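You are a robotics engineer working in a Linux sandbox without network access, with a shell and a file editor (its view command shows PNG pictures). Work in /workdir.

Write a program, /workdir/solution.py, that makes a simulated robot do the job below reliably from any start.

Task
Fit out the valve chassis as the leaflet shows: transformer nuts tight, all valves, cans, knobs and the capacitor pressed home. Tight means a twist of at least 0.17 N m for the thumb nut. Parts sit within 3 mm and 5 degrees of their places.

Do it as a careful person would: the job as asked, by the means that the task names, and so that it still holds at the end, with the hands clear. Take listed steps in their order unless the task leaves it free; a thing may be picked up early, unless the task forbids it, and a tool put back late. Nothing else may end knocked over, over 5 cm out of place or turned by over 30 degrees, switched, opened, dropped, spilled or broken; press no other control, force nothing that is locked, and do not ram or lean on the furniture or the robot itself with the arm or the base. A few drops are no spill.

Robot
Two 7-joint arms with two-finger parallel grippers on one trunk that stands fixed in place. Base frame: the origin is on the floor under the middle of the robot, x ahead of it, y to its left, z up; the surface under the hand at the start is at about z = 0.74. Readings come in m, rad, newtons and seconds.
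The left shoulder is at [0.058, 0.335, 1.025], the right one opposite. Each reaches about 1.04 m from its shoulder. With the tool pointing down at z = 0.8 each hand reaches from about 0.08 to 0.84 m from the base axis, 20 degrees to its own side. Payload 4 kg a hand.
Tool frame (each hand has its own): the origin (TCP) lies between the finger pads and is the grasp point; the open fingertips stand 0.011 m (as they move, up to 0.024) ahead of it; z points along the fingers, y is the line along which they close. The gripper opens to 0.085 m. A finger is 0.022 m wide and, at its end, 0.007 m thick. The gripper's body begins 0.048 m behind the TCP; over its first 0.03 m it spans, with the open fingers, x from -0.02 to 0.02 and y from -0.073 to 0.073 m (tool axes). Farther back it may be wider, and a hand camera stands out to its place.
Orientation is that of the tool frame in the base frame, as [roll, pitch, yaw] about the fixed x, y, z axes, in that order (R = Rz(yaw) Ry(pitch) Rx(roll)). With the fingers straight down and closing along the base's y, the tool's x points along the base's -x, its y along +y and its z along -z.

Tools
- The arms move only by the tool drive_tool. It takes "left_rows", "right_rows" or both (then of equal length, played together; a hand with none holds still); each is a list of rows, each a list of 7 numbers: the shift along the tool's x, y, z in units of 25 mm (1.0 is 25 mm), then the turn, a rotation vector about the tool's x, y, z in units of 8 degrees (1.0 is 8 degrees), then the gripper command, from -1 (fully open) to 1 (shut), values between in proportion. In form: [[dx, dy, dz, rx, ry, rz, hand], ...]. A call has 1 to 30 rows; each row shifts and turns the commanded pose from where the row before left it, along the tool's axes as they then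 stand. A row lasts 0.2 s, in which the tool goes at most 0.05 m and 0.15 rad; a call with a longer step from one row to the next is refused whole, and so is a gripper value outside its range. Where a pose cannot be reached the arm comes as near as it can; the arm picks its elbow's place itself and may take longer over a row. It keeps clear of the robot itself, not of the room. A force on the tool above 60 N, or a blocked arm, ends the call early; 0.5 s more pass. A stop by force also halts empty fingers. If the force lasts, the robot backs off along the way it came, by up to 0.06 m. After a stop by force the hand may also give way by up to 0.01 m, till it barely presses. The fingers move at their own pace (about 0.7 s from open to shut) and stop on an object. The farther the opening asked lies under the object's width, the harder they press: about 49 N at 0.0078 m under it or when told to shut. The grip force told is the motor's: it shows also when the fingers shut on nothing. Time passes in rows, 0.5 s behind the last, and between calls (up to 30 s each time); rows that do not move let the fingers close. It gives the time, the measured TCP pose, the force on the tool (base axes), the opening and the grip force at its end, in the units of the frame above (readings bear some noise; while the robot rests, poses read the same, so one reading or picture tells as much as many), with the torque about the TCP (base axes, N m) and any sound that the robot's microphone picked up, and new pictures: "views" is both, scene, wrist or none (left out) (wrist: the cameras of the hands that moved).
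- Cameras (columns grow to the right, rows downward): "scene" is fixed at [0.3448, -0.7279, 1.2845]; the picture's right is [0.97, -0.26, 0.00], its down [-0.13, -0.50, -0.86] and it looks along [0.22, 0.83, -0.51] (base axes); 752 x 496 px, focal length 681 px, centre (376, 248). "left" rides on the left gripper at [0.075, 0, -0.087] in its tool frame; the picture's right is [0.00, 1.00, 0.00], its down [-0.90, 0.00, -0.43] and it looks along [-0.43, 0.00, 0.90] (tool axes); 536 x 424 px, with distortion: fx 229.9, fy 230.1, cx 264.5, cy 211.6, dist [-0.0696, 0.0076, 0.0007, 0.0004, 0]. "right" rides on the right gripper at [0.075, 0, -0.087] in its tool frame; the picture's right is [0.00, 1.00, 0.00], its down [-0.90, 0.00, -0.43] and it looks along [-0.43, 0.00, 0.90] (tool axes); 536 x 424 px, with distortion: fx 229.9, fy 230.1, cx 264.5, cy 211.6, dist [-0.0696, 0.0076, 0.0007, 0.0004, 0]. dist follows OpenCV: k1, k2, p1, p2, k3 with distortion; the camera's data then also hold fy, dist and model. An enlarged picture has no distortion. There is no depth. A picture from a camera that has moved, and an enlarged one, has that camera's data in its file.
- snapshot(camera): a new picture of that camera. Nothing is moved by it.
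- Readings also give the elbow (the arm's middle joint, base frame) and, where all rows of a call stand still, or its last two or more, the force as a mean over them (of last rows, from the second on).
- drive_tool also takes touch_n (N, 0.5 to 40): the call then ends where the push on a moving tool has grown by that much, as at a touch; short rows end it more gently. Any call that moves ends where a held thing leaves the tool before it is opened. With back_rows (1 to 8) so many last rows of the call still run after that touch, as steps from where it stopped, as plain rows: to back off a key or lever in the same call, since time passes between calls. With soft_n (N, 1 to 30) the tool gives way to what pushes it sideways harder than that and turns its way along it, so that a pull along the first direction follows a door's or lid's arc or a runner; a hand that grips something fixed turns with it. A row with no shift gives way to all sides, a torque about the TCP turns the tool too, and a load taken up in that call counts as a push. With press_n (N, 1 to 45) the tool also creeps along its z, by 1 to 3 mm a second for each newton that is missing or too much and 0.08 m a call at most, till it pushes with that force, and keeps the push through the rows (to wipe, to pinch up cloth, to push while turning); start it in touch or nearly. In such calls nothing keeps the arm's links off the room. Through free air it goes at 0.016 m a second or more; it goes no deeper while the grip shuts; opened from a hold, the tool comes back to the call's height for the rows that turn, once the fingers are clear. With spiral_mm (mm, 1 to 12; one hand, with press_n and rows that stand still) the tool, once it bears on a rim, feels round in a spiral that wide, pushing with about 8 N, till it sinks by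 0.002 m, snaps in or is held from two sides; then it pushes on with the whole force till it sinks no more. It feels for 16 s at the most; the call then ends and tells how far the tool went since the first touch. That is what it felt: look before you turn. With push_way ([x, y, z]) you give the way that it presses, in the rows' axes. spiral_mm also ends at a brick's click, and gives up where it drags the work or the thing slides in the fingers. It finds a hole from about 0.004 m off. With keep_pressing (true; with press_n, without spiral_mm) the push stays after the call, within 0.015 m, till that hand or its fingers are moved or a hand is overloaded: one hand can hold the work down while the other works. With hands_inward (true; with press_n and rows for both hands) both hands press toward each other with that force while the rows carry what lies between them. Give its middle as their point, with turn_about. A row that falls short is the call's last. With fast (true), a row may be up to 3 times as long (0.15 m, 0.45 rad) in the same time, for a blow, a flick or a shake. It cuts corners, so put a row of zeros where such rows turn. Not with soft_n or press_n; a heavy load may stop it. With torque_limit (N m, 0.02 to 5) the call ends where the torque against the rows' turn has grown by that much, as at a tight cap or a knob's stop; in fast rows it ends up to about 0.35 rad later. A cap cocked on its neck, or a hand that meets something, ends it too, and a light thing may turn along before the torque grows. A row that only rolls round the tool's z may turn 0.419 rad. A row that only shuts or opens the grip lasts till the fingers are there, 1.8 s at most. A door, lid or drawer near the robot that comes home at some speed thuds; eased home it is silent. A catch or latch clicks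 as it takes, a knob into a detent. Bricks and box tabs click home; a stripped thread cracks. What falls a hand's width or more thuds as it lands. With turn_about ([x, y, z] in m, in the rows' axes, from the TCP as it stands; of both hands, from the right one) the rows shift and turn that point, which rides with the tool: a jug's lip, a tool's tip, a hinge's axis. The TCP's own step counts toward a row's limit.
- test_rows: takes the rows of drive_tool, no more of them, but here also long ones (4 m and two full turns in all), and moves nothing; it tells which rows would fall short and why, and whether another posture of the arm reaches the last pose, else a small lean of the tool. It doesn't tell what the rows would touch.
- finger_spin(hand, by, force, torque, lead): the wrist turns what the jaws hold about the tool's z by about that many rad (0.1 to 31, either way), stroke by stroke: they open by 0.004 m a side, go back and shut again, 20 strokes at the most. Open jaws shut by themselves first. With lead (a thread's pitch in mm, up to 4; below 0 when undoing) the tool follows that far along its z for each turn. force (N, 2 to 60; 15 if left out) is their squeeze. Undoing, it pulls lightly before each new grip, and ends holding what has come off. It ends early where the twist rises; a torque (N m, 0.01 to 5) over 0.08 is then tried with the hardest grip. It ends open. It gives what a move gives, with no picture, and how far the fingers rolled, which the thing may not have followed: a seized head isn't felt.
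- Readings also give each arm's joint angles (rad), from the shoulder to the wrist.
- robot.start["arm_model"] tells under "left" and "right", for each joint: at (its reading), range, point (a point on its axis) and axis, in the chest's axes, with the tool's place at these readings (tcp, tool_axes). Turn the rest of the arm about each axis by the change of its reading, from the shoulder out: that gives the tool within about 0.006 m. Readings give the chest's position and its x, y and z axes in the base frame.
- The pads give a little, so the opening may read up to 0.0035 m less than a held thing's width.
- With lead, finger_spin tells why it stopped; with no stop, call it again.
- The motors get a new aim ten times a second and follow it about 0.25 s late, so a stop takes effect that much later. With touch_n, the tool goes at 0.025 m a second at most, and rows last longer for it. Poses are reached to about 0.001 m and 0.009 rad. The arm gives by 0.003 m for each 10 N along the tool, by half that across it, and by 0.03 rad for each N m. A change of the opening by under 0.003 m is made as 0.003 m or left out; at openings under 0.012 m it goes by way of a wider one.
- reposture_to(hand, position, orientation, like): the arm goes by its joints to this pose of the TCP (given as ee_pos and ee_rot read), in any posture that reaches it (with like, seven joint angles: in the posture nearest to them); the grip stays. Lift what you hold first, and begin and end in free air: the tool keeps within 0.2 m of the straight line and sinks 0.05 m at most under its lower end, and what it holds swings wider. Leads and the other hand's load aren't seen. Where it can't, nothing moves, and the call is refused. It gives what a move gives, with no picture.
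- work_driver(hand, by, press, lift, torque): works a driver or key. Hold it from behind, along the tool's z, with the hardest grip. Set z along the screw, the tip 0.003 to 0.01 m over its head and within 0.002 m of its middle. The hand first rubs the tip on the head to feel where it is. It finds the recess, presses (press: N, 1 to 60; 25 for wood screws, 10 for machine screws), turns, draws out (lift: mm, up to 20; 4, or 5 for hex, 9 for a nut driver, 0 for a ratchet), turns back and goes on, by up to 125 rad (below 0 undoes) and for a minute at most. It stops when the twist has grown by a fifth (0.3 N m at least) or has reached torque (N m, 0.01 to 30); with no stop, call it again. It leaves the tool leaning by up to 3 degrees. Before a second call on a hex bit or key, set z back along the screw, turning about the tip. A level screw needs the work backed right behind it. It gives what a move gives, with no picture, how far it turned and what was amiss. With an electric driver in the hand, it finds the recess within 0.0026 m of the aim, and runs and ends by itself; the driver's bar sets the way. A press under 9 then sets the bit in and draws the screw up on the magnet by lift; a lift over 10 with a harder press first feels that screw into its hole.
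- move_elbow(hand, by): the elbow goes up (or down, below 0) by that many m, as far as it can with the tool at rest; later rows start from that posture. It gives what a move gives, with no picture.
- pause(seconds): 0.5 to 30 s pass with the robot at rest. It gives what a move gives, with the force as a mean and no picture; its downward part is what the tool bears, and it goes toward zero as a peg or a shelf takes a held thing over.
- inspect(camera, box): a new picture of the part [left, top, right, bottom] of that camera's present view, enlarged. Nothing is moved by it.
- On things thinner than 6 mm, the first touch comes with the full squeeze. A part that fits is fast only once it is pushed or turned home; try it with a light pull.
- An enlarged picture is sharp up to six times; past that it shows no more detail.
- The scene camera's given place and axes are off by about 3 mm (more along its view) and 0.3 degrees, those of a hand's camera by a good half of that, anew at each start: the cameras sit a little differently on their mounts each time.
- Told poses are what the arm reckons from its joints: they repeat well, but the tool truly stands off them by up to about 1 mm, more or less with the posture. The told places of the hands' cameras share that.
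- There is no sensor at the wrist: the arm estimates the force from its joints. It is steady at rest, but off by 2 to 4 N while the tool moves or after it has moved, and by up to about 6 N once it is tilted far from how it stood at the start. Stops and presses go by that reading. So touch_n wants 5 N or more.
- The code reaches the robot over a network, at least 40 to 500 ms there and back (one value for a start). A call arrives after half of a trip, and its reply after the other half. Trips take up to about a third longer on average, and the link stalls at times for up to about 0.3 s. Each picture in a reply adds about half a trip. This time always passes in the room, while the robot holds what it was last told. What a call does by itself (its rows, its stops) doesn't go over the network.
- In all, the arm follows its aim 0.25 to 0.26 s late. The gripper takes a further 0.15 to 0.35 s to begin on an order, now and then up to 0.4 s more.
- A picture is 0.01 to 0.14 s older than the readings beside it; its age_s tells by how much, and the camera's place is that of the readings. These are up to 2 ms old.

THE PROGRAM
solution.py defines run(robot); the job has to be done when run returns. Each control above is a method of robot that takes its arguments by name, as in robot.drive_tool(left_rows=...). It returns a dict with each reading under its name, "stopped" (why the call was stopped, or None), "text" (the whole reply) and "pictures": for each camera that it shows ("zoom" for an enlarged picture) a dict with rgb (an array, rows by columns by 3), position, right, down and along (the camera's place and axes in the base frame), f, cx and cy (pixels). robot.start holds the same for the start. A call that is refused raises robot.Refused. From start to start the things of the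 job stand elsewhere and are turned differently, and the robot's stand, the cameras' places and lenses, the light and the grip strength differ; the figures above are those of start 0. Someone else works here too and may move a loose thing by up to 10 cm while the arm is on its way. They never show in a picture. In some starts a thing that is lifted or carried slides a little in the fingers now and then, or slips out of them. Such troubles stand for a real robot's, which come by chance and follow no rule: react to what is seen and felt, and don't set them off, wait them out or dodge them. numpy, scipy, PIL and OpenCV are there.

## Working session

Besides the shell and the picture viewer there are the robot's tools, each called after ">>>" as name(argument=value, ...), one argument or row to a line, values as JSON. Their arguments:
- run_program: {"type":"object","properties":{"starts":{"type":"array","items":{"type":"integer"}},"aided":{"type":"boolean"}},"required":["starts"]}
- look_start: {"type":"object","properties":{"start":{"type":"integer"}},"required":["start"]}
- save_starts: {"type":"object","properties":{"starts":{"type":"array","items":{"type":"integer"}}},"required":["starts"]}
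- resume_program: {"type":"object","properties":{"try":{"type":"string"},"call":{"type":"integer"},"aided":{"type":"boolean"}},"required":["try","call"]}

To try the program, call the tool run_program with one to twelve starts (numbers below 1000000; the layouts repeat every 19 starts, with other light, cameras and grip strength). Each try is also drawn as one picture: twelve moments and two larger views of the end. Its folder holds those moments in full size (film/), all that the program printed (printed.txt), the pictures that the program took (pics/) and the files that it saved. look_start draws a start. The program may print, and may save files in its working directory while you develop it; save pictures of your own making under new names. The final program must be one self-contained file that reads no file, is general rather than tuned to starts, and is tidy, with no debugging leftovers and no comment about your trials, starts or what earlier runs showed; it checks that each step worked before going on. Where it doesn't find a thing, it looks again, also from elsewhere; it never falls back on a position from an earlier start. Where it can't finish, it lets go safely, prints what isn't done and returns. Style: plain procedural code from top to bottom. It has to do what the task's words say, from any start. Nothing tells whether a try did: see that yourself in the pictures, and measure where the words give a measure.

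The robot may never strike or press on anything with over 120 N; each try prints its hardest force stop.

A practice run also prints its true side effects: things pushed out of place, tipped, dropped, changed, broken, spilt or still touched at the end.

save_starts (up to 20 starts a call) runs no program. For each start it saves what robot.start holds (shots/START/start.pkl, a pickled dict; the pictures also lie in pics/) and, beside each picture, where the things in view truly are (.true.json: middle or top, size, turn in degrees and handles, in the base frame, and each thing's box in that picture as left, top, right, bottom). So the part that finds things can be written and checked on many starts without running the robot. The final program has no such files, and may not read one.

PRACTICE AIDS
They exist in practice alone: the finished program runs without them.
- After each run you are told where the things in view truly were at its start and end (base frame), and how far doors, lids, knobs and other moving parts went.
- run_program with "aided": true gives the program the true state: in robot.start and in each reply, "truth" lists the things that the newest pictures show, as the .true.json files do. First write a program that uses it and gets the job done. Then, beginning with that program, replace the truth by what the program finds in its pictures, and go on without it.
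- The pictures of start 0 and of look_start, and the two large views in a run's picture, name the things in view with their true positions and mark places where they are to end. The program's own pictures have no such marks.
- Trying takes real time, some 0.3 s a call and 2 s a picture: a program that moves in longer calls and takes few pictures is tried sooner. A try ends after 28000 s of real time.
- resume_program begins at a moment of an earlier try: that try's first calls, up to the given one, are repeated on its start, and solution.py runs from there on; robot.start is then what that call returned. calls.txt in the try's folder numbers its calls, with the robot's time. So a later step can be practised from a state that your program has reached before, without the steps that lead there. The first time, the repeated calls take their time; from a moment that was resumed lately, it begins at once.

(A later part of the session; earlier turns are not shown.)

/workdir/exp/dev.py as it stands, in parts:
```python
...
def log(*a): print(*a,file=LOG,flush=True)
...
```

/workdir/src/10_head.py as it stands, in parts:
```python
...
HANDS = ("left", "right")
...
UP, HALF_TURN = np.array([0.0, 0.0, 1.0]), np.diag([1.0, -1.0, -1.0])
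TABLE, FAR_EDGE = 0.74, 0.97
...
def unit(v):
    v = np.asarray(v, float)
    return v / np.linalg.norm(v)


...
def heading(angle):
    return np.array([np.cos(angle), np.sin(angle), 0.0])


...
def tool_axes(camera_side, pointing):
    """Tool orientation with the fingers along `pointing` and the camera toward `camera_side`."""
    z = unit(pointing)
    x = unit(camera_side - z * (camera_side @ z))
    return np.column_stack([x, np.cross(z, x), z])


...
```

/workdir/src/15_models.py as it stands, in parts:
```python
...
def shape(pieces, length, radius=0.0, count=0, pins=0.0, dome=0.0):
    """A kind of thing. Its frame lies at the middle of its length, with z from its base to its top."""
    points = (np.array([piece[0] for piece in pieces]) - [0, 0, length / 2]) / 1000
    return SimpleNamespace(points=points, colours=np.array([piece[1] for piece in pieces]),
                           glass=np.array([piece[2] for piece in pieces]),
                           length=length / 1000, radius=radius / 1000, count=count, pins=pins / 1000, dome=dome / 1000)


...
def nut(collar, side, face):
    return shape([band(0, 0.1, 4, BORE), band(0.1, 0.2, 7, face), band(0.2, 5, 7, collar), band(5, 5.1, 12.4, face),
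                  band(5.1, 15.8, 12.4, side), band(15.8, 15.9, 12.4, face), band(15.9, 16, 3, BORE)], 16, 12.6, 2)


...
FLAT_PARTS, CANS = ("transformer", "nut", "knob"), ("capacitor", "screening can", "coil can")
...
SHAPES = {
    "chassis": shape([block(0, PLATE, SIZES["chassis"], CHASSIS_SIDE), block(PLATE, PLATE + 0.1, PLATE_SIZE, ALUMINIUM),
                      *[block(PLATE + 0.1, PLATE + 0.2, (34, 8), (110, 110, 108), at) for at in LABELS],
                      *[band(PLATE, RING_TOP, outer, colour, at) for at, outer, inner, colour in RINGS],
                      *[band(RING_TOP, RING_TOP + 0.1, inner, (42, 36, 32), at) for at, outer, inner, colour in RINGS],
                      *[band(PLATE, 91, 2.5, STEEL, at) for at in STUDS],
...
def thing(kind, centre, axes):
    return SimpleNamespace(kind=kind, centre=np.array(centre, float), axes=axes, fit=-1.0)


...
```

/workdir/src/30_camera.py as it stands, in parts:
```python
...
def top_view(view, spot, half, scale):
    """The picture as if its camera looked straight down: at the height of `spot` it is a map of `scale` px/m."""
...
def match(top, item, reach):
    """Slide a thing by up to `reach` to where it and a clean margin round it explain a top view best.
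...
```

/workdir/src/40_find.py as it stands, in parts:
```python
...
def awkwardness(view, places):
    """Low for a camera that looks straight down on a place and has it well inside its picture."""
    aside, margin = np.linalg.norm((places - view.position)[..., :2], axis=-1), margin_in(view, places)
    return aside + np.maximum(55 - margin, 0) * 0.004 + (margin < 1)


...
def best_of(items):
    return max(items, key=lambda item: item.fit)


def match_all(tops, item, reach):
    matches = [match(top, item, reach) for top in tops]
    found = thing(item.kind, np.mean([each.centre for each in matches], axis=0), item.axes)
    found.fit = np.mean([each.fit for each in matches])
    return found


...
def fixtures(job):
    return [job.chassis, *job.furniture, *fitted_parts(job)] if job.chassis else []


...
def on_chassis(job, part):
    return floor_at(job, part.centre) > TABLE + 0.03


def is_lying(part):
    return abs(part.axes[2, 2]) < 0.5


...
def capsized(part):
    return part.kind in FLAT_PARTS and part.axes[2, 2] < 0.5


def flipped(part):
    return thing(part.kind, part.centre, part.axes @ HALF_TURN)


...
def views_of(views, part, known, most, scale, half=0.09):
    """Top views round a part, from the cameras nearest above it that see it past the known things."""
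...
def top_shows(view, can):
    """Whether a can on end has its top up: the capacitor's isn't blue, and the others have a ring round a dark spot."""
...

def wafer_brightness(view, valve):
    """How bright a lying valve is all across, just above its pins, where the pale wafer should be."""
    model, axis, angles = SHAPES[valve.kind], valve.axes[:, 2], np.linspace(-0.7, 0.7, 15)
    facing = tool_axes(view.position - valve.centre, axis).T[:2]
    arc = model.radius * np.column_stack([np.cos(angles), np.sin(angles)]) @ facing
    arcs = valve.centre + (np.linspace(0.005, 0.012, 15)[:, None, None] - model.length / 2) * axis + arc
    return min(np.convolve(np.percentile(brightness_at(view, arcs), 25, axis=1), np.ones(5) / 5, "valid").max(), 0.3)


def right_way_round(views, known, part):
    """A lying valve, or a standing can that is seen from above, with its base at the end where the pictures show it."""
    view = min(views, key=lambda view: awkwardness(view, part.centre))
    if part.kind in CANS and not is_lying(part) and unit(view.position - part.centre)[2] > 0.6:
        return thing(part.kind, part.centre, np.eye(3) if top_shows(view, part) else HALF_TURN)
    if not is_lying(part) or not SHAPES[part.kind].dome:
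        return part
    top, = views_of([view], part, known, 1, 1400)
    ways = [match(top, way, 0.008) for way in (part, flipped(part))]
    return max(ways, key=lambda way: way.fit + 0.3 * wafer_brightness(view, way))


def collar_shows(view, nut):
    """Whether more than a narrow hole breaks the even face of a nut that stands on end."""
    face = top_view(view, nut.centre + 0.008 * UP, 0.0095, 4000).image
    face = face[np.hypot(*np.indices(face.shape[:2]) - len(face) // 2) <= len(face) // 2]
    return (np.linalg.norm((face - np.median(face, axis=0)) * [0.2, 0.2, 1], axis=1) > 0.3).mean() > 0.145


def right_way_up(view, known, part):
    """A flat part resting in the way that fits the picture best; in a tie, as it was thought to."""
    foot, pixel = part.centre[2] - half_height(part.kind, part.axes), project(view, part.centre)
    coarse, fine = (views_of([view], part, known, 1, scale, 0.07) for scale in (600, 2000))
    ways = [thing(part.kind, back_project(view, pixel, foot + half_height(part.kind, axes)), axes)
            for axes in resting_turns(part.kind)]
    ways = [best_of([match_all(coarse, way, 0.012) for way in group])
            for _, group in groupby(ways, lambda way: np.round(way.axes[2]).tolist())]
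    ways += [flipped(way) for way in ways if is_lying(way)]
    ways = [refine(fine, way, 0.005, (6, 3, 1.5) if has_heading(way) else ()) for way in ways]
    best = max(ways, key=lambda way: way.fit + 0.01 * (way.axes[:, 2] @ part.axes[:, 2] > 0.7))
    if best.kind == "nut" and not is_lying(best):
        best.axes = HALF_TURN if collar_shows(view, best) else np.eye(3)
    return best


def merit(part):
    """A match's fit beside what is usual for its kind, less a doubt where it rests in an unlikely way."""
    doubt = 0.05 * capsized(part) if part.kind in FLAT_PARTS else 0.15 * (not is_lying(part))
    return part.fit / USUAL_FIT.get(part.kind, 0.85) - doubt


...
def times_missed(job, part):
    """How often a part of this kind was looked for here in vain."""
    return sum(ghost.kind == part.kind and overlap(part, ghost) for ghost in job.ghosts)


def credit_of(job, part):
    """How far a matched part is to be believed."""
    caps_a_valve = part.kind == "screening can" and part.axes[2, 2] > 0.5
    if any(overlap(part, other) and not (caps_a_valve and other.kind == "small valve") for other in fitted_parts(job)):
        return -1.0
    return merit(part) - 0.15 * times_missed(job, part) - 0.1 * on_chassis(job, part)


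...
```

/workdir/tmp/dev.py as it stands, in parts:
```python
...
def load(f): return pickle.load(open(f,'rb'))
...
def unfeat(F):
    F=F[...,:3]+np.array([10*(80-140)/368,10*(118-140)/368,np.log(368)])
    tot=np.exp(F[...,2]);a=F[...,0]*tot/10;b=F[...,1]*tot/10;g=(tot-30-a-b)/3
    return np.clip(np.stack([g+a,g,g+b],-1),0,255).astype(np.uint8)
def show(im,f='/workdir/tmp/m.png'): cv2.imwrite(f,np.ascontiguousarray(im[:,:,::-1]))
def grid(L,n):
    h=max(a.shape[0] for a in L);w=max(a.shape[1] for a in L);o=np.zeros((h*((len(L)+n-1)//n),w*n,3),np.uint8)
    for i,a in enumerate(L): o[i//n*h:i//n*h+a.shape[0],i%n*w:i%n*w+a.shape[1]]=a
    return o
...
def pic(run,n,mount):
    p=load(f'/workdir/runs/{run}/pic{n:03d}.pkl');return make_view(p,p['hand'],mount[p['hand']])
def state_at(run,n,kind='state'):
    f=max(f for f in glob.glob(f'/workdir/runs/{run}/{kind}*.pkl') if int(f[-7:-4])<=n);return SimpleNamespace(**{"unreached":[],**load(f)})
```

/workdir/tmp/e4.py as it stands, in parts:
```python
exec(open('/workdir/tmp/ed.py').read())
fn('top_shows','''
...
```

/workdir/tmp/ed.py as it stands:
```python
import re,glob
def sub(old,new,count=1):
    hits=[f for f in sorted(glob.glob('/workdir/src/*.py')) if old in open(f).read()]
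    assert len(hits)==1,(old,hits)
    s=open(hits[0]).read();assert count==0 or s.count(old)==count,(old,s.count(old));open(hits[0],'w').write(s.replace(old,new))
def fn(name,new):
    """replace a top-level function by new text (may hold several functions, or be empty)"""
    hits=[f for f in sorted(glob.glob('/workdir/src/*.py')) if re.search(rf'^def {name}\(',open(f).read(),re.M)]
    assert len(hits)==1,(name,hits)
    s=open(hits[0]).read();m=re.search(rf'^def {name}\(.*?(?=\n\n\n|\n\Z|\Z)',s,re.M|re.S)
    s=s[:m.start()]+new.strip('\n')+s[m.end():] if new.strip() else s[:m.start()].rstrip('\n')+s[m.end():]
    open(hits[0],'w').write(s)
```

View /workdir/tmp/m.png

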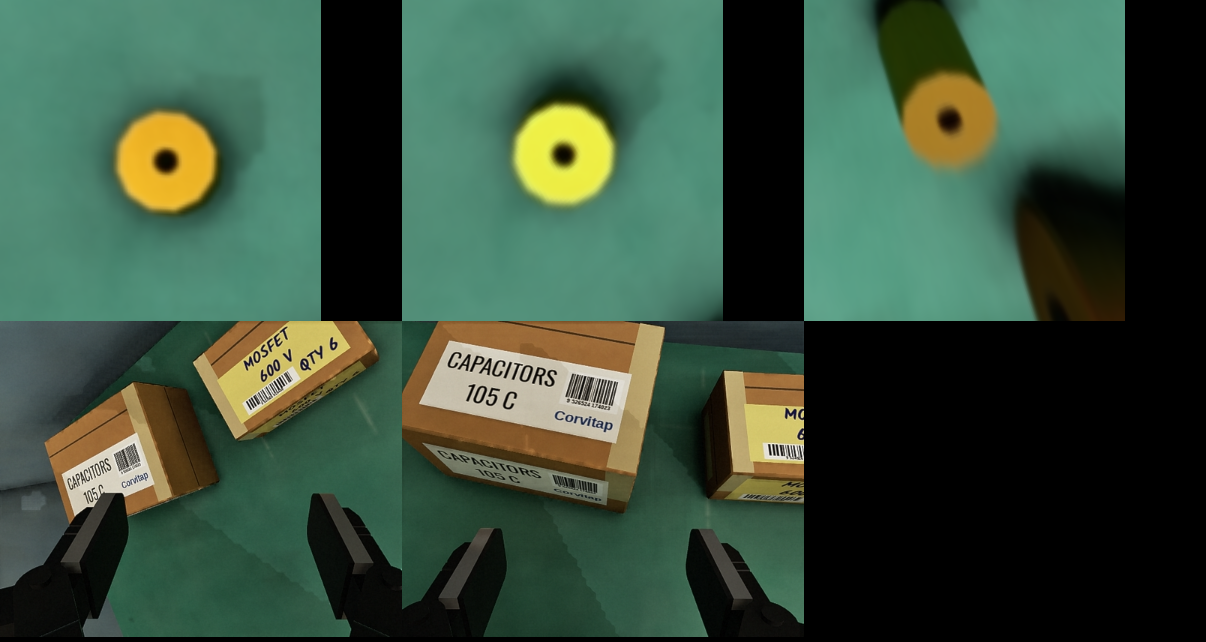

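```bash
cd /workdir; cat > tmp/closefit.py <<'E'
exec(open('/workdir/tmp/dev.py').read())
import re
out=[]
for d in sorted(glob.glob('/workdir/runs/'+sys.argv[1]+'*')):
    run=d.split('/')[-1]
    try: L=open(d+'/log.txt').read().split('\n')
    except: continue
    for i,l in enumerate(L):
        if 'look_closely>look PIC' in l and L[i+1].startswith('  after'):
            m=re.match(r'  after  (.*?) \[(.*?)\] ax\[(.*?)\] fit (\S+)',L[i+1]);kind=m[1];n=int(l.split()[0]);ax=unit(np.array(m[3].split(),float))
            if kind=='transformer': continue
            job=state_at(run,n);p=thing(kind,np.array(m[2].split(),float),tool_axes(UP if abs(ax[2])<.5 else heading(0),ax))
            v=pic(run,n,job.mount);known=fixtures(job)+[q for q in job.loose if np.linalg.norm(q.centre-p.centre)>.02]
            f=match_all(views_of([v],p,known,1,1500),p,.003).fit
            nxt=next((x for x in L[i+2:] if x.startswith('  picked') or 'TROUBLE' in x),'')
            out.append((kind,is_lying(p),round(f,2),float(m[4]),'picked' in nxt,run,n,'at_end' in l,p.centre.round(3)))
pickle.dump(out,open(f'/workdir/tmp/closefit{sys.argv[2]}.pkl','wb'))
E
export OMP_NUM_THREADS=1; python3 tmp/closefit.py 03 a & python3 tmp/closefit.py '02[59]' b; wait; python3 - <<'E'
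import pickle,numpy as np
O=sum((pickle.load(open(f'/workdir/tmp/closefit{x}.pkl','rb')) for x in 'ab'),[])
for k in sorted({o[:2] for o in O}):
    A=[o for o in O if o[:2]==k and o[4]]
    if A: print(k,len(A),'close',np.percentile([o[2] for o in A],[0,2,10,50]).round(2),'survey',np.percentile([o[3] for o in A],[0,2,10,50]).round(2))
for o in O:
    if not o[4] and o[5][:3]!='033': print(*o)
E
```

```text
('capacitor', np.False_) 2 close [0.56 0.56 0.56 0.58] survey [0.62 0.62 0.63 0.66]
('capacitor', np.True_) 109 close [0.65 0.66 0.75 0.87] survey [-1.   -1.    0.48  0.9 ]
('coil can', np.False_) 2 close [0.21 0.22 0.28 0.57] survey [0.55 0.55 0.56 0.58]
('coil can', np.True_) 142 close [0.73 0.76 0.79 0.82] survey [-1.   -1.    0.83  0.86]
('knob', np.False_) 68 close [0.58 0.84 0.89 0.92] survey [0.62 0.81 0.86 0.9 ]
('knob', np.True_) 8 close [0.44 0.46 0.53 0.83] survey [0.51 0.51 0.51 0.85]
('large valve', np.True_) 35 close [0.68 0.68 0.71 0.74] survey [-1.   -1.    0.73  0.76]
('nut', np.False_) 87 close [0.64 0.75 0.85 0.9 ] survey [-1.   -1.   -1.    0.89]
('nut', np.True_) 12 close [0.62 0.63 0.68 0.75] survey [0.68 0.68 0.68 0.76]
('screening can', np.False_) 6 close [0.19 0.26 0.53 0.88] survey [0.29 0.33 0.49 0.86]
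('screening can', np.True_) 205 close [0.64 0.68 0.71 0.77] survey [-1.   -1.   -1.    0.76]
('small valve', np.True_) 106 close [0.42 0.46 0.57 0.71] survey [-1.   -1.   -1.    0.71]
('tall valve', np.False_) 2 close [0.56 0.56 0.57 0.62] survey [0.57 0.57 0.58 0.62]
('tall valve', np.True_) 97 close [0.51 0.58 0.63 0.72] survey [-1.   -1.    0.68  0.74]
small valve True 0.77 0.72 False 030_start210 246 False [ 0.786 -0.235  0.75 ]
screening can True 0.66 0.78 False 030_start214 319 True [ 0.766 -0.037  0.753]
screening can True 0.75 0.78 False 030_start214 321 False [ 0.766 -0.037  0.753]
knob True 0.61 0.67 False 030_start217 487 True [0.58  0.144 0.753]
knob True 0.59 0.66 False 030_start217 516 True [0.578 0.144 0.753]
knob True 0.62 0.76 False 030_start217 545 True [0.579 0.144 0.753]
knob False 0.51 0.69 False 030_start217 605 False [0.593 0.194 0.749]
nut False 0.9 0.9 False 030_start218 71 False [0.387 0.217 0.748]
nut False 0.88 0.88 False 032_start300 80 False [0.343 0.452 0.748]
tall valve True 0.65 0.7 False 032_start304 285 False [0.767 0.174 0.751]
coil can True 0.35 0.55 False 032_start304 614 True [0.589 0.085 0.798]
coil can True 0.72 0.62 False 032_start304 671 True [0.933 0.651 0.753]
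coil can True 0.63 0.62 False 032_start304 673 False [0.944 0.663 0.753]
coil can False -0.06 0.64 False 032_start304 707 False [0.562 0.086 0.819]
coil can False 0.72 0.64 False 032_start304 709 False [0.571 0.078 0.819]
coil can False -0.02 0.64 False 032_start304 711 False [0.561 0.086 0.819]
coil can False -0.09 0.64 False 032_start304 713 False [0.568 0.075 0.819]
coil can False -0.07 0.64 False 032_start304 716 False [0.562 0.086 0.819]
coil can False -0.04 0.62 False 032_start304 745 False [0.561 0.086 0.819]
coil can False 0.69 0.62 False 032_start304 747 False [0.571 0.078 0.819]
coil can False -0.02 0.62 False 032_start304 749 False [0.561 0.086 0.819]
coil can False 0.7 0.62 False 032_start304 751 False [0.571 0.078 0.819]
coil can False -0.06 0.62 False 032_start304 753 False [0.562 0.086 0.819]
coil can False -0.03 0.59 False 032_start304 782 False [0.562 0.086 0.819]
coil can False 0.72 0.59 False 032_start304 784 False [0.571 0.078 0.819]
coil can False -0.0 0.59 False 032_start304 786 False [0.561 0.086 0.819]
coil can False 0.71 0.59 False 032_start304 788 False [0.571 0.078 0.819]
coil can False -0.04 0.59 False 032_start304 790 False [0.561 0.086 0.819]
coil can False -0.01 0.64 False 032_start304 819 False [0.561 0.086 0.819]
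coil can False 0.73 0.64 False 032_start304 821 False [0.571 0.078 0.819]
coil can False 0.01 0.64 False 032_start304 823 False [0.561 0.085 0.819]
coil can False 0.74 0.64 False 032_start304 825 False [0.571 0.078 0.819]
coil can False -0.01 0.64 False 032_start304 827 False [0.561 0.085 0.819]
coil can False -0.01 0.64 False 032_start304 856 False [0.561 0.086 0.819]
coil can False 0.69 0.64 False 032_start304 858 False [0.571 0.078 0.819]
coil can False 0.02 0.64 False 032_start304 860 False [0.561 0.085 0.819]
coil can False 0.7 0.64 False 032_start304 862 False [0.571 0.078 0.819]
coil can False -0.0 0.64 False 032_start304 864 False [0.561 0.086 0.819]
coil can False 0.03 0.62 False 032_start304 893 False [0.562 0.086 0.819]
coil can False 0.7 0.62 False 032_start304 895 False [0.571 0.078 0.819]
coil can False 0.05 0.62 False 032_start304 897 False [0.562 0.086 0.819]
coil can False 0.69 0.62 False 032_start304 899 False [0.571 0.078 0.819]
coil can False 0.01 0.62 False 032_start304 901 False [0.562 0.086 0.819]
coil can True 0.36 0.54 False 032_start304 930 True [0.59  0.085 0.798]
nut False 0.89 0.84 False 025_start120 248 False [0.642 0.299 0.748]
knob True 0.42 0.49 False 025_start120 335 True [ 0.575 -0.051  0.798]
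knob True 0.43 0.49 False 025_start120 337 False [ 0.574 -0.052  0.798]
knob True 0.43 0.43 False 025_start120 470 True [ 0.821 -0.138  0.753]
knob True 0.47 0.43 False 025_start120 472 False [ 0.821 -0.142  0.753]
knob True 0.37 0.43 False 025_start120 557 True [ 0.821 -0.138  0.753]
knob True 0.42 0.43 False 025_start120 559 False [ 0.821 -0.143  0.753]
knob True 0.48 0.43 False 025_start120 561 False [ 0.821 -0.138  0.753]
knob True 0.44 0.43 False 025_start120 563 False [ 0.82  -0.138  0.753]
knob False 0.43 0.42 False 025_start122 356 False [0.59  0.221 0.749]
knob True 0.41 0.5 False 025_start122 388 True [ 0.564 -0.035  0.798]
knob True 0.52 0.34 False 025_start122 448 True [0.643 0.09  0.798]
nut False 0.94 0.91 False 025_start2 69 False [0.39  0.206 0.748]
nut False 0.87 0.92 False 029_start204 50 False [0.686 0.372 0.748]
nut False 0.79 0.92 False 029_start206 70 False [0.769 0.532 0.748]
screening can True 0.76 0.75 False 029_start207 280 True [ 0.513 -0.009  0.753]
```

```bash
cd /workdir; cat > tmp/collar.py <<'E'
exec(open('/workdir/tmp/dev.py').read())
def share(view,nut):
    face = top_view(view, nut.centre + 0.008 * UP, 0.0095, 4000).image
    face = face[np.hypot(*np.indices(face.shape[:2]) - len(face) // 2) <= len(face) // 2]
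    return (np.linalg.norm((face - np.median(face, axis=0)) * [0.2, 0.2, 1], axis=1) > 0.3).mean()
S=[]
for f in sorted(glob.glob('/workdir/runs/0[23]*/survey*.pkl')):
    if f.split('/')[-2]<'024': continue
    job=SimpleNamespace(**load(f))
    for p in job.loose:
        if p.kind=='nut' and not is_lying(p) and p.fit>.6:
            p.centre[2]=max(p.centre[2],.748)
            v=min(job.views,key=lambda v:awkwardness(v,p.centre))
            S.append((round(share(v,p),3),capsized(p),f.split('/')[-2],f[-7:-4],round(p.fit,2),round(unit(v.position-p.centre)[2],2),unfeat(top_view(v,p.centre+.008*UP,.02,3000).image)))
S.sort(key=lambda s:-s[0]);print(len(S),np.percentile([s[0] for s in S],[0,25,50,75,90]))
L=[]
for s in S[:24]+[s for s in S[24:] if s[1]][:12]:
    im=s[-1].copy();cv2.putText(im,f"{s[0]:.2f} {s[1]:d} {s[2][9:]}",(2,12),0,.42,(255,255,255),1);L.append(im)
show(grid(L,12))
E
python3 tmp/collar.py
```

```text
144 [0.094 0.111 0.118 0.122 0.124]
```

View /workdir/tmp/m.png

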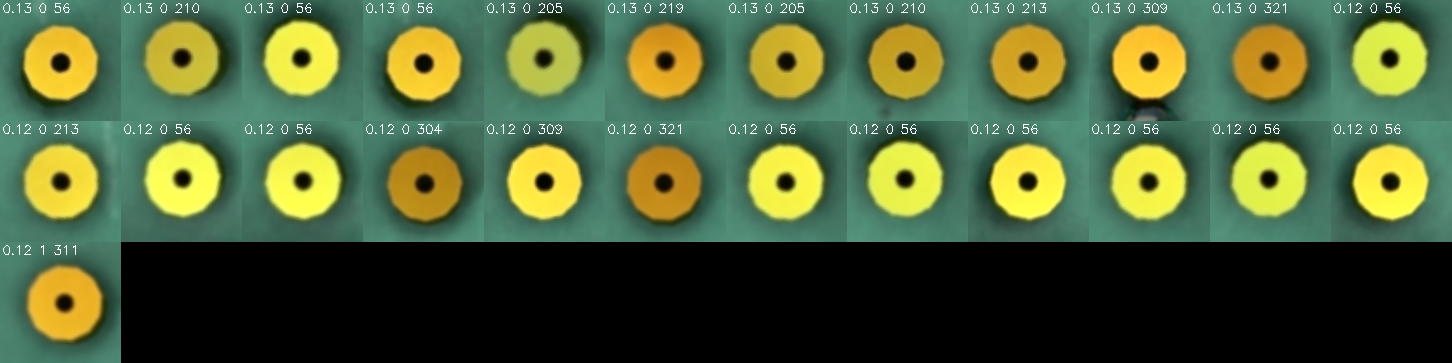

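```bash
cd /workdir; sed -e "s/if f.split('\/')\[-2\]<'024': continue/if f.split('\/')[-2][9:] not in ('104','117','118','120','121','122','123'): continue/" -e 's/p.fit>.6/p.fit>.3/' tmp/collar.py > tmp/collar2.py; python3 tmp/collar2.py
```

```text
Traceback (most recent call last):
  File "/workdir/tmp/collar2.py", line 15, in <module>
    S.sort(key=lambda s:-s[0]);print(len(S),np.percentile([s[0] for s in S],[0,25,50,75,90]))
                                            ~~~~~~~~~~~~~^^^^^^^^^^^^^^^^^^^^^^^^^^^^^^^^^^^
IndexError: index -1 is out of bounds for axis 0 with size 0
```

View /workdir/tmp/m.png

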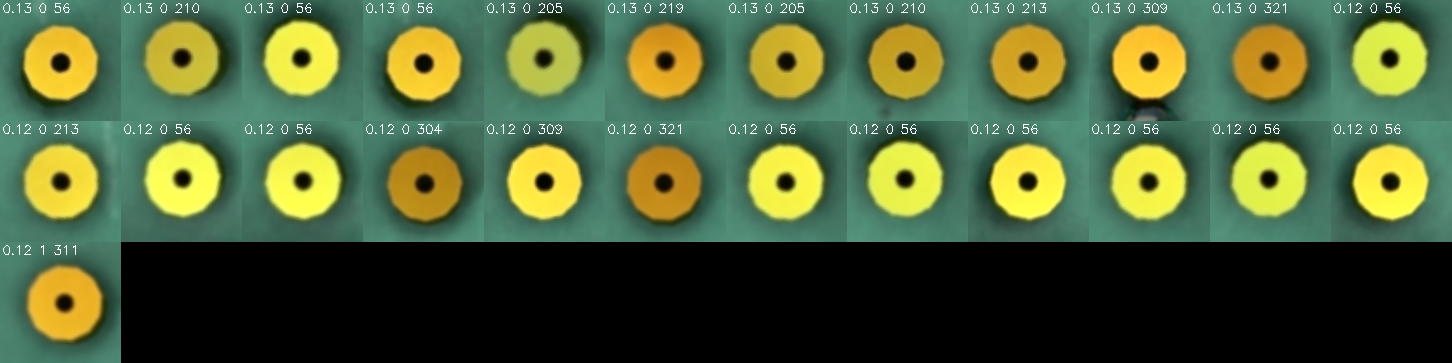

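```bash
cd /workdir; sed -i -e "s/\[-2\]\[9:\] not in/[-2][-3:] not in/" tmp/collar2.py; sed -i "s/f.split('\/')\[-2\]\[-3:\]/f.split('\/')[-2][-3:]/" tmp/collar2.py; grep -n "not in" tmp/collar2.py; ls runs/024_start104/survey* runs/023_start104/survey* 2>&1 | head -3; grep -c "nut" runs/024_start104/log.txt; python3 tmp/collar2.py 2>&1 | tail -2; df -h /workdir | tail -1
```

```text
8:    if f.split('/')[-2][-3:] not in ('104','117','118','120','121','122','123'): continue
ls: cannot access 'runs/024_start104/survey*': No such file or directory
ls: cannot access 'runs/023_start104/survey*': No such file or directory
101
                                  ~~~^^^^^^^^^
IndexError: index -1 is out of bounds for axis 0 with size 0
/dev/vda        252G   18G   64G  22% /
```

```bash
cd /workdir; ls runs/024_start104 | head -20; ls runs/025_start120 | head; grep -l "nut.*-1\.\]" runs/0*/log.txt; ls tmp/*.py | tr '\n' ' '
```

```text
calls.txt
film.png
log.txt
pic002.pkl
pic003.pkl
pic005.pkl
pic006.pkl
pic008.pkl
pic009.pkl
pic011.pkl
pic012.pkl
pic014.pkl
pic015.pkl
pic017.pkl
pic018.pkl
pic020.pkl
pic021.pkl
pic023.pkl
pic024.pkl
pic026.pkl
calls.txt
film.png
log.txt
pic002.pkl
pic003.pkl
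pic005.pkl
pic006.pkl
pic008.pkl
pic009.pkl
pic011.pkl
runs/014_start22/log.txt
runs/016_start41/log.txt
runs/017_start52/log.txt
runs/017_start53/log.txt
runs/017_start55/log.txt
runs/017_start56/log.txt
runs/020_start60/log.txt
runs/020_start61/log.txt
runs/020_start63/log.txt
runs/020_start73/log.txt
runs/022_start103/log.txt
runs/022_start109/log.txt
runs/022_start110/log.txt
runs/022_start112/log.txt
runs/023_start100/log.txt
runs/023_start102/log.txt
runs/023_start104/log.txt
runs/023_start105/log.txt
runs/023_start106/log.txt
runs/023_start116/log.txt
runs/023_start95/log.txt
runs/023_start96/log.txt
runs/024_start104/log.txt
runs/024_start107/log.txt
runs/024_start108/log.txt
runs/024_start117/log.txt
runs/024_start120/log.txt
runs/024_start121/log.txt
runs/025_start120/log.txt
runs/025_start121/log.txt
runs/025_start122/log.txt
runs/025_start2/log.txt
runs/025_start21/log.txt
runs/025_start22/log.txt
runs/025_start55/log.txt
runs/029_start201/log.txt
runs/029_start202/log.txt
runs/029_start203/log.txt
runs/029_start204/log.txt
runs/029_start205/log.txt
runs/029_start206/log.txt
runs/029_start207/log.txt
runs/029_start208/log.txt
runs/029_start209/log.txt
runs/030_start210/log.txt
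runs/030_start211/log.txt
runs/030_start212/log.txt
runs/030_start213/log.txt
runs/030_start214/log.txt
runs/030_start215/log.txt
runs/030_start216/log.txt
runs/030_start217/log.txt
runs/030_start218/log.txt
runs/030_start219/log.txt
runs/030_start224/log.txt
runs/032_start300/log.txt
runs/032_start301/log.txt
runs/032_start304/log.txt
runs/032_start306/log.txt
runs/032_start309/log.txt
runs/032_start311/log.txt
tmp/aim.py tmp/align.py tmp/at.py tmp/base.py tmp/closefit.py tmp/collar.py tmp/collar2.py tmp/colours.py tmp/crop.py tmp/crops.py tmp/d1.py tmp/dev.py tmp/drops.py tmp/e1.py tmp/e10.py tmp/e11.py tmp/e2.py tmp/e3.py tmp/e4.py tmp/e5.py tmp/e6.py tmp/e7.py tmp/e8.py tmp/e9.py tmp/ed.py tmp/ends.py tmp/ends2.py tmp/ends3.py tmp/ends4.py tmp/ends5.py tmp/evaldrop.py tmp/evalfind.py tmp/evalflat.py tmp/evalnew.py tmp/fitch.py tmp/geo.py tmp/gives.py tmp/h3.py tmp/hard.py tmp/hover.py tmp/hover2.py tmp/hover4.py tmp/hovers.py tmp/joints.py tmp/jumps.py tmp/mksamples.py tmp/mktruth.py tmp/mock.py tmp/mont.py tmp/mosaic.py tmp/nutcrops.py tmp/nutcue.py tmp/nutpics.py tmp/nuts.py tmp/nutshow.py tmp/pics.py tmp/posturestudy.py tmp/presses.py tmp/ps2.py tmp/q.py tmp/ref.py tmp/replay.py tmp/solution_017.py tmp/solution_run031.py tmp/stand.py tmp/stand2.py tmp/stand3.py tmp/t1.py tmp/t117.py tmp/t123.py tmp/t2.py tmp/t3.py tmp/t4.py tmp/t5.py tmp/t55.py tmp/t6.py tmp/t7.py tmp/t8.py tmp/t9.py tmp/t_tip.py tmp/top5.py tmp/top6.py tmp/truth.py tmp/tunelie.py tmp/v.py 
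```

```bash
cd /workdir; cat tmp/nutcue.py; cat tmp/evaldrop.py | head -60; for r in 024_start104 024_start120 024_start121 025_start120 025_start121 025_start122 023_start104; do echo $r; grep -nE "^   nut|survey>.*PIC" runs/$r/log.txt | awk '/PIC/{split($1,a,":");n=a[2]} /nut/{print "  ",n,$0}' | cut -c1-90 | awk 'NR>2' | head -12; done
```

```text
exec(open('/workdir/tmp/dev.py').read())
out=load('/workdir/tmp/nutcases.pkl')
def area(view,part,thr):
    top=top_view(view,part.centre+UP*.008,.0095,4000);im=top.image
    n=im.shape[0];y,x=np.indices((n,n))-n//2;m=np.hypot(x,y)<=n//2
    f=im[m];d=np.linalg.norm((f-np.median(f,0))*[.2,.2,1],axis=1)
    return (d>thr).mean()*np.pi*9.5**2
for thr in (.2,.3,.4):
  R={}
  for r,n,lab,view,part,known in out:
    if r=='023_start104' and n>60 and n!=215: continue
    R.setdefault(lab,[]).append((round(area(view,part,thr)),f'{r[9:]}:{n}'))
  print(thr)
  for k,v in R.items():
    v.sort();print(k,len(v),v if k=='?' else (v[:8],v[-5:]))
import sys
exec(open('/workdir/tmp/dev.py').read())
from multiprocessing import Pool
def lying(kind,c,a): return thing(kind,c,yawed(np.radians(a))@turn([0,np.pi/2,0]))
T62=lying('tall valve',[.513,.051,.797],125)
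CASES={(57,124):thing('capacitor',[.443,.147,.8],np.eye(3)),(57,260):lying('tall valve',[.531,.053,.796],-30),(57,449):lying('knob',[.536,.289,.753],90),
 (58,196):lying('tall valve',[.55,.33,.751],-96),(58,318):'scr',(58,448):'scr',(58,509):'scr',(58,631):'scr',(58,660):'scr',
 (62,208):T62,(62,267):T62,(62,323):T62,(62,445):lying('knob',[.621,.222,.753],140),
 (64,132):lying('tall valve',[.57,.166,.796],-90),(64,161):lying('tall valve',[.57,.166,.796],-90),(64,190):lying('tall valve',[.57,.166,.796],-90),
 (64,332):thing('large valve',[.426,.002,.784],np.eye(3)),(64,594):lying('small valve',[.598,.211,.794],-12),(64,623):lying('small valve',[.598,.211,.794],-12),(64,752):thing('knob',[.661,.257,.794],np.eye(3))}
def one(key):
    job=state_at(f'021_start{key[0]}',key[1],'survey');old=job.loose;job.loose=[];job.ghosts=[];want=CASES[key];t=time.time()
    found=find_parts(job,job.views)
    new=[p for p in found if all(q.kind!=p.kind or np.linalg.norm(q.centre-p.centre)>.008 for q in old)]
    if want=='scr': near=[p for p in found if p.centre[2]>.8]
    else: near=[p for p in found if np.linalg.norm(p.centre-want.centre)<.03]
    miss=[k[:5] for k in PARTS if sum(p.kind==k for p in found)+sum(a==k for a,_ in job.fitted)<SHAPES[k].count]
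    def d(p): return f"{p.kind} {np.round(p.centre,3)} ax{np.round(p.axes[:,2],1)} f{p.fit:.2f}"
    err='' if want=='scr' else [f"{np.linalg.norm(p.centre-want.centre)*1000:.0f}mm {np.degrees(np.arccos(np.clip(p.axes[:,2]@want.axes[:,2],-1,1))):.0f}deg" for p in near]
    return f"{key} {time.time()-t:.0f}s {[d(p) for p in near]} {err} other new {[d(p) for p in new if all(p is not q for q in near)]} miss {miss}"
if __name__=='__main__':
    keys=[k for k in CASES if len(sys.argv)<2 or str(k[0]) in sys.argv or f'{k[0]}:{k[1]}' in sys.argv]
    with Pool(2) as p:
        for r in p.imap(one,keys): print(r.replace("'",""),flush=True)
024_start104
   82 125:   nut [0.4778 0.292  0.7465] ax[0. 0. 1.] fit 0.91
   82 126:   nut [0.3865 0.2193 0.7465] ax[0. 0. 1.] fit 0.88
   132 196:   nut [0.5755 0.2133 0.8348] ax[ 0.99 -0.1   0.  ] fit 0.82
   132 197:   nut [0.3867 0.2188 0.7465] ax[0. 0. 1.] fit 0.86
   166 251:   nut [0.3866 0.2192 0.7465] ax[0. 0. 1.] fit 0.86
   166 255:   nut [0.576  0.2145 0.8348] ax[ 0.99 -0.1   0.  ] fit 0.78
   199 310:   nut [0.5712 0.2702 0.7528] ax[0.45 0.89 0.  ] fit 0.64
   199 311:   nut [0.3868 0.2195 0.7465] ax[0. 0. 1.] fit 0.87
   248 385:   nut [0.5712 0.2709 0.7465] ax[0. 0. 1.] fit 0.52
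   279 437:   nut [0.6019 0.2882 0.7465] ax[0. 0. 1.] fit 0.58
   332 511:   nut [0.6721 0.4792 0.7528] ax[-0.85  0.52  0.  ] fit 0.69
   369 571:   nut [0.4878 0.5355 0.7465] ax[0. 0. 1.] fit 0.88
024_start120
   69 98:   nut [ 0.6621 -0.1085  0.7465] ax[0. 0. 1.] fit 0.87
   69 107:   nut [0.7611 0.0973 0.7465] ax[0. 0. 1.] fit 0.89
   116 183:   nut [0.7611 0.0973 0.7465] ax[0. 0. 1.] fit 0.84
   116 187:   nut [ 0.4458 -0.2501  0.7465] ax[0. 0. 1.] fit 0.83
   161 251:   nut [0.7609 0.0976 0.7465] ax[0. 0. 1.] fit 0.84
   161 258:   nut [0.4119 0.0305 0.8348] ax[0.1  0.99 0.  ] fit 0.77
   190 301:   nut [0.7612 0.0973 0.7465] ax[0. 0. 1.] fit 0.89
   190 309:   nut [0.4119 0.0311 0.8348] ax[0.45 0.89 0.  ] fit 0.79
   268 414:   nut [0.6705 0.1812 0.7465] ax[0. 0. 1.] fit 0.86
   268 422:   nut [0.4108 0.03   0.8348] ax[0.28 0.96 0.  ] fit 0.76
   299 463:   nut [0.6711 0.1812 0.7465] ax[0. 0. 1.] fit 0.95
   299 477:   nut [0.4119 0.0306 0.8348] ax[0.16 0.99 0.  ] fit 0.77
024_start121
   71 98:   nut [0.4235 0.4166 0.7465] ax[0. 0. 1.] fit 0.87
   71 99:   nut [0.6822 0.392  0.7465] ax[0. 0. 1.] fit 0.91
   119 175:   nut [0.4235 0.4162 0.7465] ax[0. 0. 1.] fit 0.89
   119 184:   nut [0.5069 0.338  0.7465] ax[0. 0. 1.] fit 0.90
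   196 286:   nut [0.4237 0.4163 0.7465] ax[0. 0. 1.] fit 0.89
   196 293:   nut [0.5804 0.3312 0.7465] ax[ 0. -0.  1.] fit 0.85
   242 355:   nut [0.4233 0.4168 0.7465] ax[0. 0. 1.] fit 0.86
   273 411:   nut [0.3987 0.4021 0.7465] ax[0. 0. 1.] fit 0.87
   273 419:   nut [0.4067 0.1948 0.8348] ax[0. 1. 0.] fit 0.83
   311 470:   nut [0.3989 0.4022 0.7465] ax[0. 0. 1.] fit 0.88
   311 475:   nut [0.3685 0.0816 0.7465] ax[0. 0. 1.] fit 0.90
   358 537:   nut [0.3987 0.4027 0.7465] ax[0. 0. 1.] fit 0.86
025_start120
   69 98:   nut [ 0.6627 -0.1084  0.748 ] ax[0. 0. 1.] fit 0.87
   69 106:   nut [0.7186 0.1158 0.748 ] ax[0. 0. 1.] fit 0.93
   116 182:   nut [0.7188 0.1157 0.748 ] ax[0. 0. 1.] fit 0.85
   116 184:   nut [ 0.5793 -0.1611  0.748 ] ax[0. 0. 1.] fit 0.82
   168 262:   nut [0.4615 0.0975 0.793 ] ax[0. 0. 1.] fit 0.92
   207 322:   nut [0.6107 0.1818 0.7526] ax[0.05 1.   0.  ] fit 0.76
   246 386:   nut [0.642  0.2981 0.748 ] ax[0. 0. 1.] fit 0.84
   280 440:   nut [0.6754 0.3589 0.748 ] ax[0. 0. 1.] fit 0.91
025_start121
   71 105:   nut [0.4251 0.4165 0.748 ] ax[0. 0. 1.] fit 0.89
   71 106:   nut [0.6823 0.3919 0.748 ] ax[0. 0. 1.] fit 0.92
   100 151:   nut [0.6826 0.3918 0.748 ] ax[0. 0. 1.] fit 0.93
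   100 153:   nut [0.4248 0.4172 0.748 ] ax[0. 0. 1.] fit 0.91
   147 228:   nut [0.4249 0.417  0.748 ] ax[0. 0. 1.] fit 0.91
   147 231:   nut [0.6633 0.2758 0.7526] ax[0.65 0.76 0.  ] fit 0.68
   204 315:   nut [0.6691 0.4477 0.748 ] ax[0. 0. 1.] fit 0.88
   238 376:   nut [0.4761 0.2924 0.7526] ax[0.08 1.   0.  ] fit 0.69
   277 435:   nut [0.6705 0.4183 0.748 ] ax[0. 0. 1.] fit 0.92
025_start122
   69 97:   nut [0.4756 0.3875 0.748 ] ax[0. 0. 1.] fit 0.88
   69 108:   nut [0.4266 0.0828 0.748 ] ax[0. 0. 1.] fit 0.89
   126 195:   nut [0.4758 0.3885 0.748 ] ax[0. 0. 1.] fit 0.91
   126 197:   nut [0.3952 0.0797 0.748 ] ax[0. 0. 1.] fit 0.90
   179 278:   nut [0.5666 0.1714 0.7526] ax[-0.99 -0.16  0.  ] fit 0.77
   218 337:   nut [0.4306 0.1806 0.7526] ax[-1.   -0.03  0.  ] fit 0.77
   253 399:   nut [0.4511 0.1823 0.748 ] ax[0. 0. 1.] fit 0.91
023_start104
   92 135:   nut [0.3865 0.2193 0.7465] ax[0. 0. 1.] fit 0.87
   92 140:   nut [0.5494 0.2255 0.7915] ax[0. 0. 1.] fit 0.69
   121 180:   nut [0.5511 0.2257 0.7915] ax[0. 0. 1.] fit 0.76
   121 185:   nut [0.3868 0.2188 0.7465] ax[0. 0. 1.] fit 0.86
   150 230:   nut [0.5501 0.2254 0.7915] ax[0. 0. 1.] fit 0.66
   150 238:   nut [0.3868 0.2189 0.7465] ax[0. 0. 1.] fit 0.86
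   184 296:   nut [0.3862 0.2192 0.7465] ax[0. 0. 1.] fit 0.87
   184 299:   nut [0.5482 0.2262 0.7915] ax[0. 0. 1.] fit 0.65
   213 344:   nut [0.5501 0.2264 0.7915] ax[0. 0. 1.] fit 0.77
   213 345:   nut [0.3869 0.2187 0.7465] ax[0. 0. 1.] fit 0.85
   264 420:   nut [0.6282 0.2949 0.7528] ax[-1.    0.08  0.  ] fit 0.70
   343 535:   nut [0.67   0.4804 0.7528] ax[-1.    0.04  0.  ] fit 0.71
```

```bash
cd /workdir; cat > tmp/collar3.py <<'E'
exec(open('/workdir/tmp/dev.py').read())
import re
src=open('/workdir/tmp/collar.py').read();exec(src[src.index('def share'):src.index('S=[]')])
S=[]
for run in '024_start104 024_start120 024_start121 025_start120 025_start121 025_start122 023_start104'.split():
    L=open(f'/workdir/runs/{run}/log.txt').read().split('\n');pics=[];first=True;mount=None
    for l in L:
        if 'survey>' in l and 'PIC' in l: pics.append(int(l.split()[0]))
        if l.startswith('chassis'):
            m=re.findall(r'array\(\[(.*?)\]\)',l);mount=dict(zip(HANDS,[np.array(x.split(','),float) for x in m]));V=[pic(run,n,mount) for n in pics[:18]];last=pics[-1];pics=[]
        m=re.match(r'   nut \[(.*?)\] ax\[(.*?)\] fit (\S+)',l)
        if m and abs(float(m[2].split()[2]))>.5 and last>45:
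            c=np.array(m[1].split(),float);c[2]=.748 if c[2]<.77 else .793;p=thing('nut',c,np.eye(3))
            p=best_of([match_all(views_of(V,q,[],2,1200),q,.004) for q in (p,)]) if c[2]<.77 else p
            v=min(V,key=lambda v:awkwardness(v,p.centre))
            S.append((round(share(v,p),3),run,last,unfeat(top_view(v,p.centre+.008*UP,.02,3000).image)))
S.sort(key=lambda s:-s[0]);L=[]
for s in S[:36]:
    im=s[-1].copy();cv2.putText(im,f"{s[0]:.3f} {s[1][9:]} {s[2]}",(2,12),0,.42,(255,255,255),1);L.append(im)
show(grid(L,12))
E
python3 tmp/collar3.py
```

```text
(no output)
```

View /workdir/tmp/m.png

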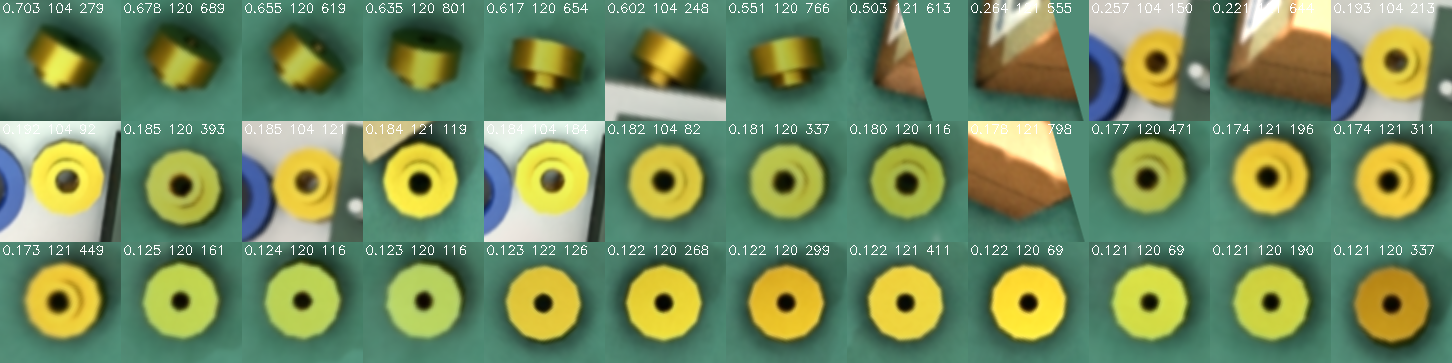

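```bash
cd /workdir; cat > tmp/e5.py <<'E'
exec(open('/workdir/tmp/ed.py').read())
s=open('/workdir/src/40_find.py').read()
a=s.index('def collar_shows');b=s.index('def right_way_up');c=s[a:b];s=s[:a]+s[b:]
s=s.replace('def wafer_brightness',c.replace('0.145','0.15')+'def wafer_brightness');open('/workdir/src/40_find.py','w').write(s)
fn('right_way_round','''
def right_way_round(views, known, part):
    """A lying valve, or a can or nut on end that is seen from above, with its base where the pictures show it."""
    view = min(views, key=lambda view: awkwardness(view, part.centre))
    if part.kind in (*CANS, "nut") and not is_lying(part) and unit(view.position - part.centre)[2] > 0.65:
        upright = top_shows(view, part) if part.kind in CANS else not collar_shows(view, part)
        return thing(part.kind, part.centre, np.eye(3) if upright else HALF_TURN)
    if not is_lying(part) or not SHAPES[part.kind].dome:
        return part
    top, = views_of([view], part, known, 1, 1400)
    ways = [match(top, way, 0.008) for way in (part, flipped(part))]
    return max(ways, key=lambda way: way.fit + 0.3 * wafer_brightness(view, way))
''')
sub('''    if best.kind == "nut" and not is_lying(best):
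        best.axes = HALF_TURN if collar_shows(view, best) else np.eye(3)
    return best''','''    return part if part.kind == "nut" and not is_lying(best) and not is_lying(part) else best''')
sub('''    return merit(part) - 0.15 * times_missed(job, part) - 0.1 * on_chassis(job, part)''','''    by_clutter = part.centre[0] > FAR_EDGE - 0.05
    return merit(part) - 0.15 * times_missed(job, part) - 0.1 * on_chassis(job, part) - 0.25 * by_clutter''')
E
python3 tmp/e5.py; sed -i 's/032_\*/03[23]_*/' tmp/aim.py; python3 tmp/aim.py 2>&1 | awk '/start/{print; next} {print}' | grep -E "start|capac|coil|large" | cut -c1-110; grep -h "^chassis" runs/032_start304/log.txt runs/032_start311/log.txt runs/032_start300/log.txt | cut -c1-230 | awk '!s[$8 $9 $10]++'
```

```text
032_start300
  158 right capacitor      socket err [-0.1  0.9]  hold err [-0.6 -1.5]  total [-0.7 -0.6] 1
  184 left  large valve    socket err [-0.6 -1. ]  hold err [0.3 0.1]  total [-0.3 -0.8] 0
  444 right coil can       socket err [0.  0.7]  hold err [ 0.2 -1.1]  total [ 0.2 -0.5] 2
  510 right coil can       socket err [0.2 0.5]  hold err [-0.1 -0.7]  total [ 0.  -0.1] 0
032_start301
  118 right capacitor      socket err [-0.5  0.1]  hold err [-0.1 -0.5]  total [-0.6 -0.4] 1
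  138 left  large valve    socket err [-1.   0.3]  hold err [0.1 1.1]  total [-0.9  1.4] 2
  387 right coil can       socket err [-0.5 -0.2]  hold err [ 0.4 -0.2]  total [-0.1 -0.4] 0
  411 right coil can       socket err [-0.4 -0.1]  hold err [0.1 0.1]  total [-0.3 -0.1] 0
032_start304
  104 right capacitor      socket err [-3.6  1.1]  hold err [ 0.1 -0.9]  total [-3.5  0.2] 0
  196 right capacitor      socket err [-3.6  1.2]  hold err [-0.5 -0.5]  total [-4.1  0.7] 0
  258 left  large valve    socket err [-0.3  0.5]  hold err [0.5 0. ]  total [0.2 0.5] 1
  516 right coil can       socket err [-1.9  1.1]  hold err [-0.7 -0.6]  total [-2.6  0.5] 1
  573 right coil can       socket err [-0.9 -1.8]  hold err [0.  0.4]  total [-0.9 -1.4] 180
032_start306
  102 right capacitor      socket err [0.9 0. ]  hold err [0.5 0.3]  total [1.5 0.3] 0
  123 left  large valve    socket err [-0.3 -0.3]  hold err [-0.1  0.1]  total [-0.3 -0.1] 1
  346 left  coil can       socket err [-0.8  0.4]  hold err [-0.3 -0.1]  total [-1.2  0.4] 0
  368 right coil can       socket err [ 0.6 -0.2]  hold err [ 0.4 -0.3]  total [ 1.  -0.4] 0
032_start309
  142 right capacitor      socket err [ 0.6 -0.8]  hold err [0.3 0.3]  total [ 1.  -0.5] 1
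  163 left  large valve    socket err [-0.1 -0.4]  hold err [-0.2  0. ]  total [-0.3 -0.3] 1
  379 right coil can       socket err [ 1.  -1.1]  hold err [0.1 0.8]  total [ 1.2 -0.3] 1
  403 right coil can       socket err [ 1.  -1.2]  hold err [0.6 0.5]  total [ 1.7 -0.7] 0
032_start311
  187 right capacitor      socket err [ 0.8 -2.7]  hold err [-0.7  0.4]  total [ 0.1 -2.3] 0
  242 left  large valve    socket err [-0.5  0. ]  hold err [ 0.4 -1. ]  total [-0.1 -0.9] 3
  506 right coil can       socket err [-1.6 -2.4]  hold err [0.3 0.8]  total [-1.3 -1.6] 1
  545 left  coil can       socket err [-0.6  0.3]  hold err [0.6 0.1]  total [-0.   0.3] 0
033_start320
  510 left  capacitor      socket err [-0.5  1.2]  hold err -  total - 
033_start321
FileNotFoundError: [Errno 2] No such file or directory: '/workdir/runs/033_start321/truth390.pkl'
chassis [0.5001 0.1131 0.74  ] -25.120682593663417 mount {'left': array([-0.0003, -0.0004, -0.    ,  0.0028,  0.0009,  0.0018]), 'right': array([ 0.0003,  0.0061,  0.0033,  0.0152, -0.0026,  0.0025])} wall 0.75 [('leaflet', -1.0),
chassis [0.5137 0.1896 0.74  ] -2.8231206907110975 mount {'left': array([-0.0015,  0.0018,  0.0058,  0.0002, -0.0011,  0.0032]), 'right': array([ 0.0001,  0.0001, -0.0004, -0.0092,  0.001 ,  0.0059])} wall 0.75 [('leaflet', -1.0),
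chassis [0.5928 0.0958 0.74  ] -90.0033314474992 mount {'left': array([ 0.0019, -0.0002, -0.0004,  0.0027,  0.0043, -0.0013]), 'right': array([ 0.0006,  0.0005,  0.0014,  0.0003,  0.0036, -0.0052])} wall 0.75 [('leaflet', -1.0), (
```

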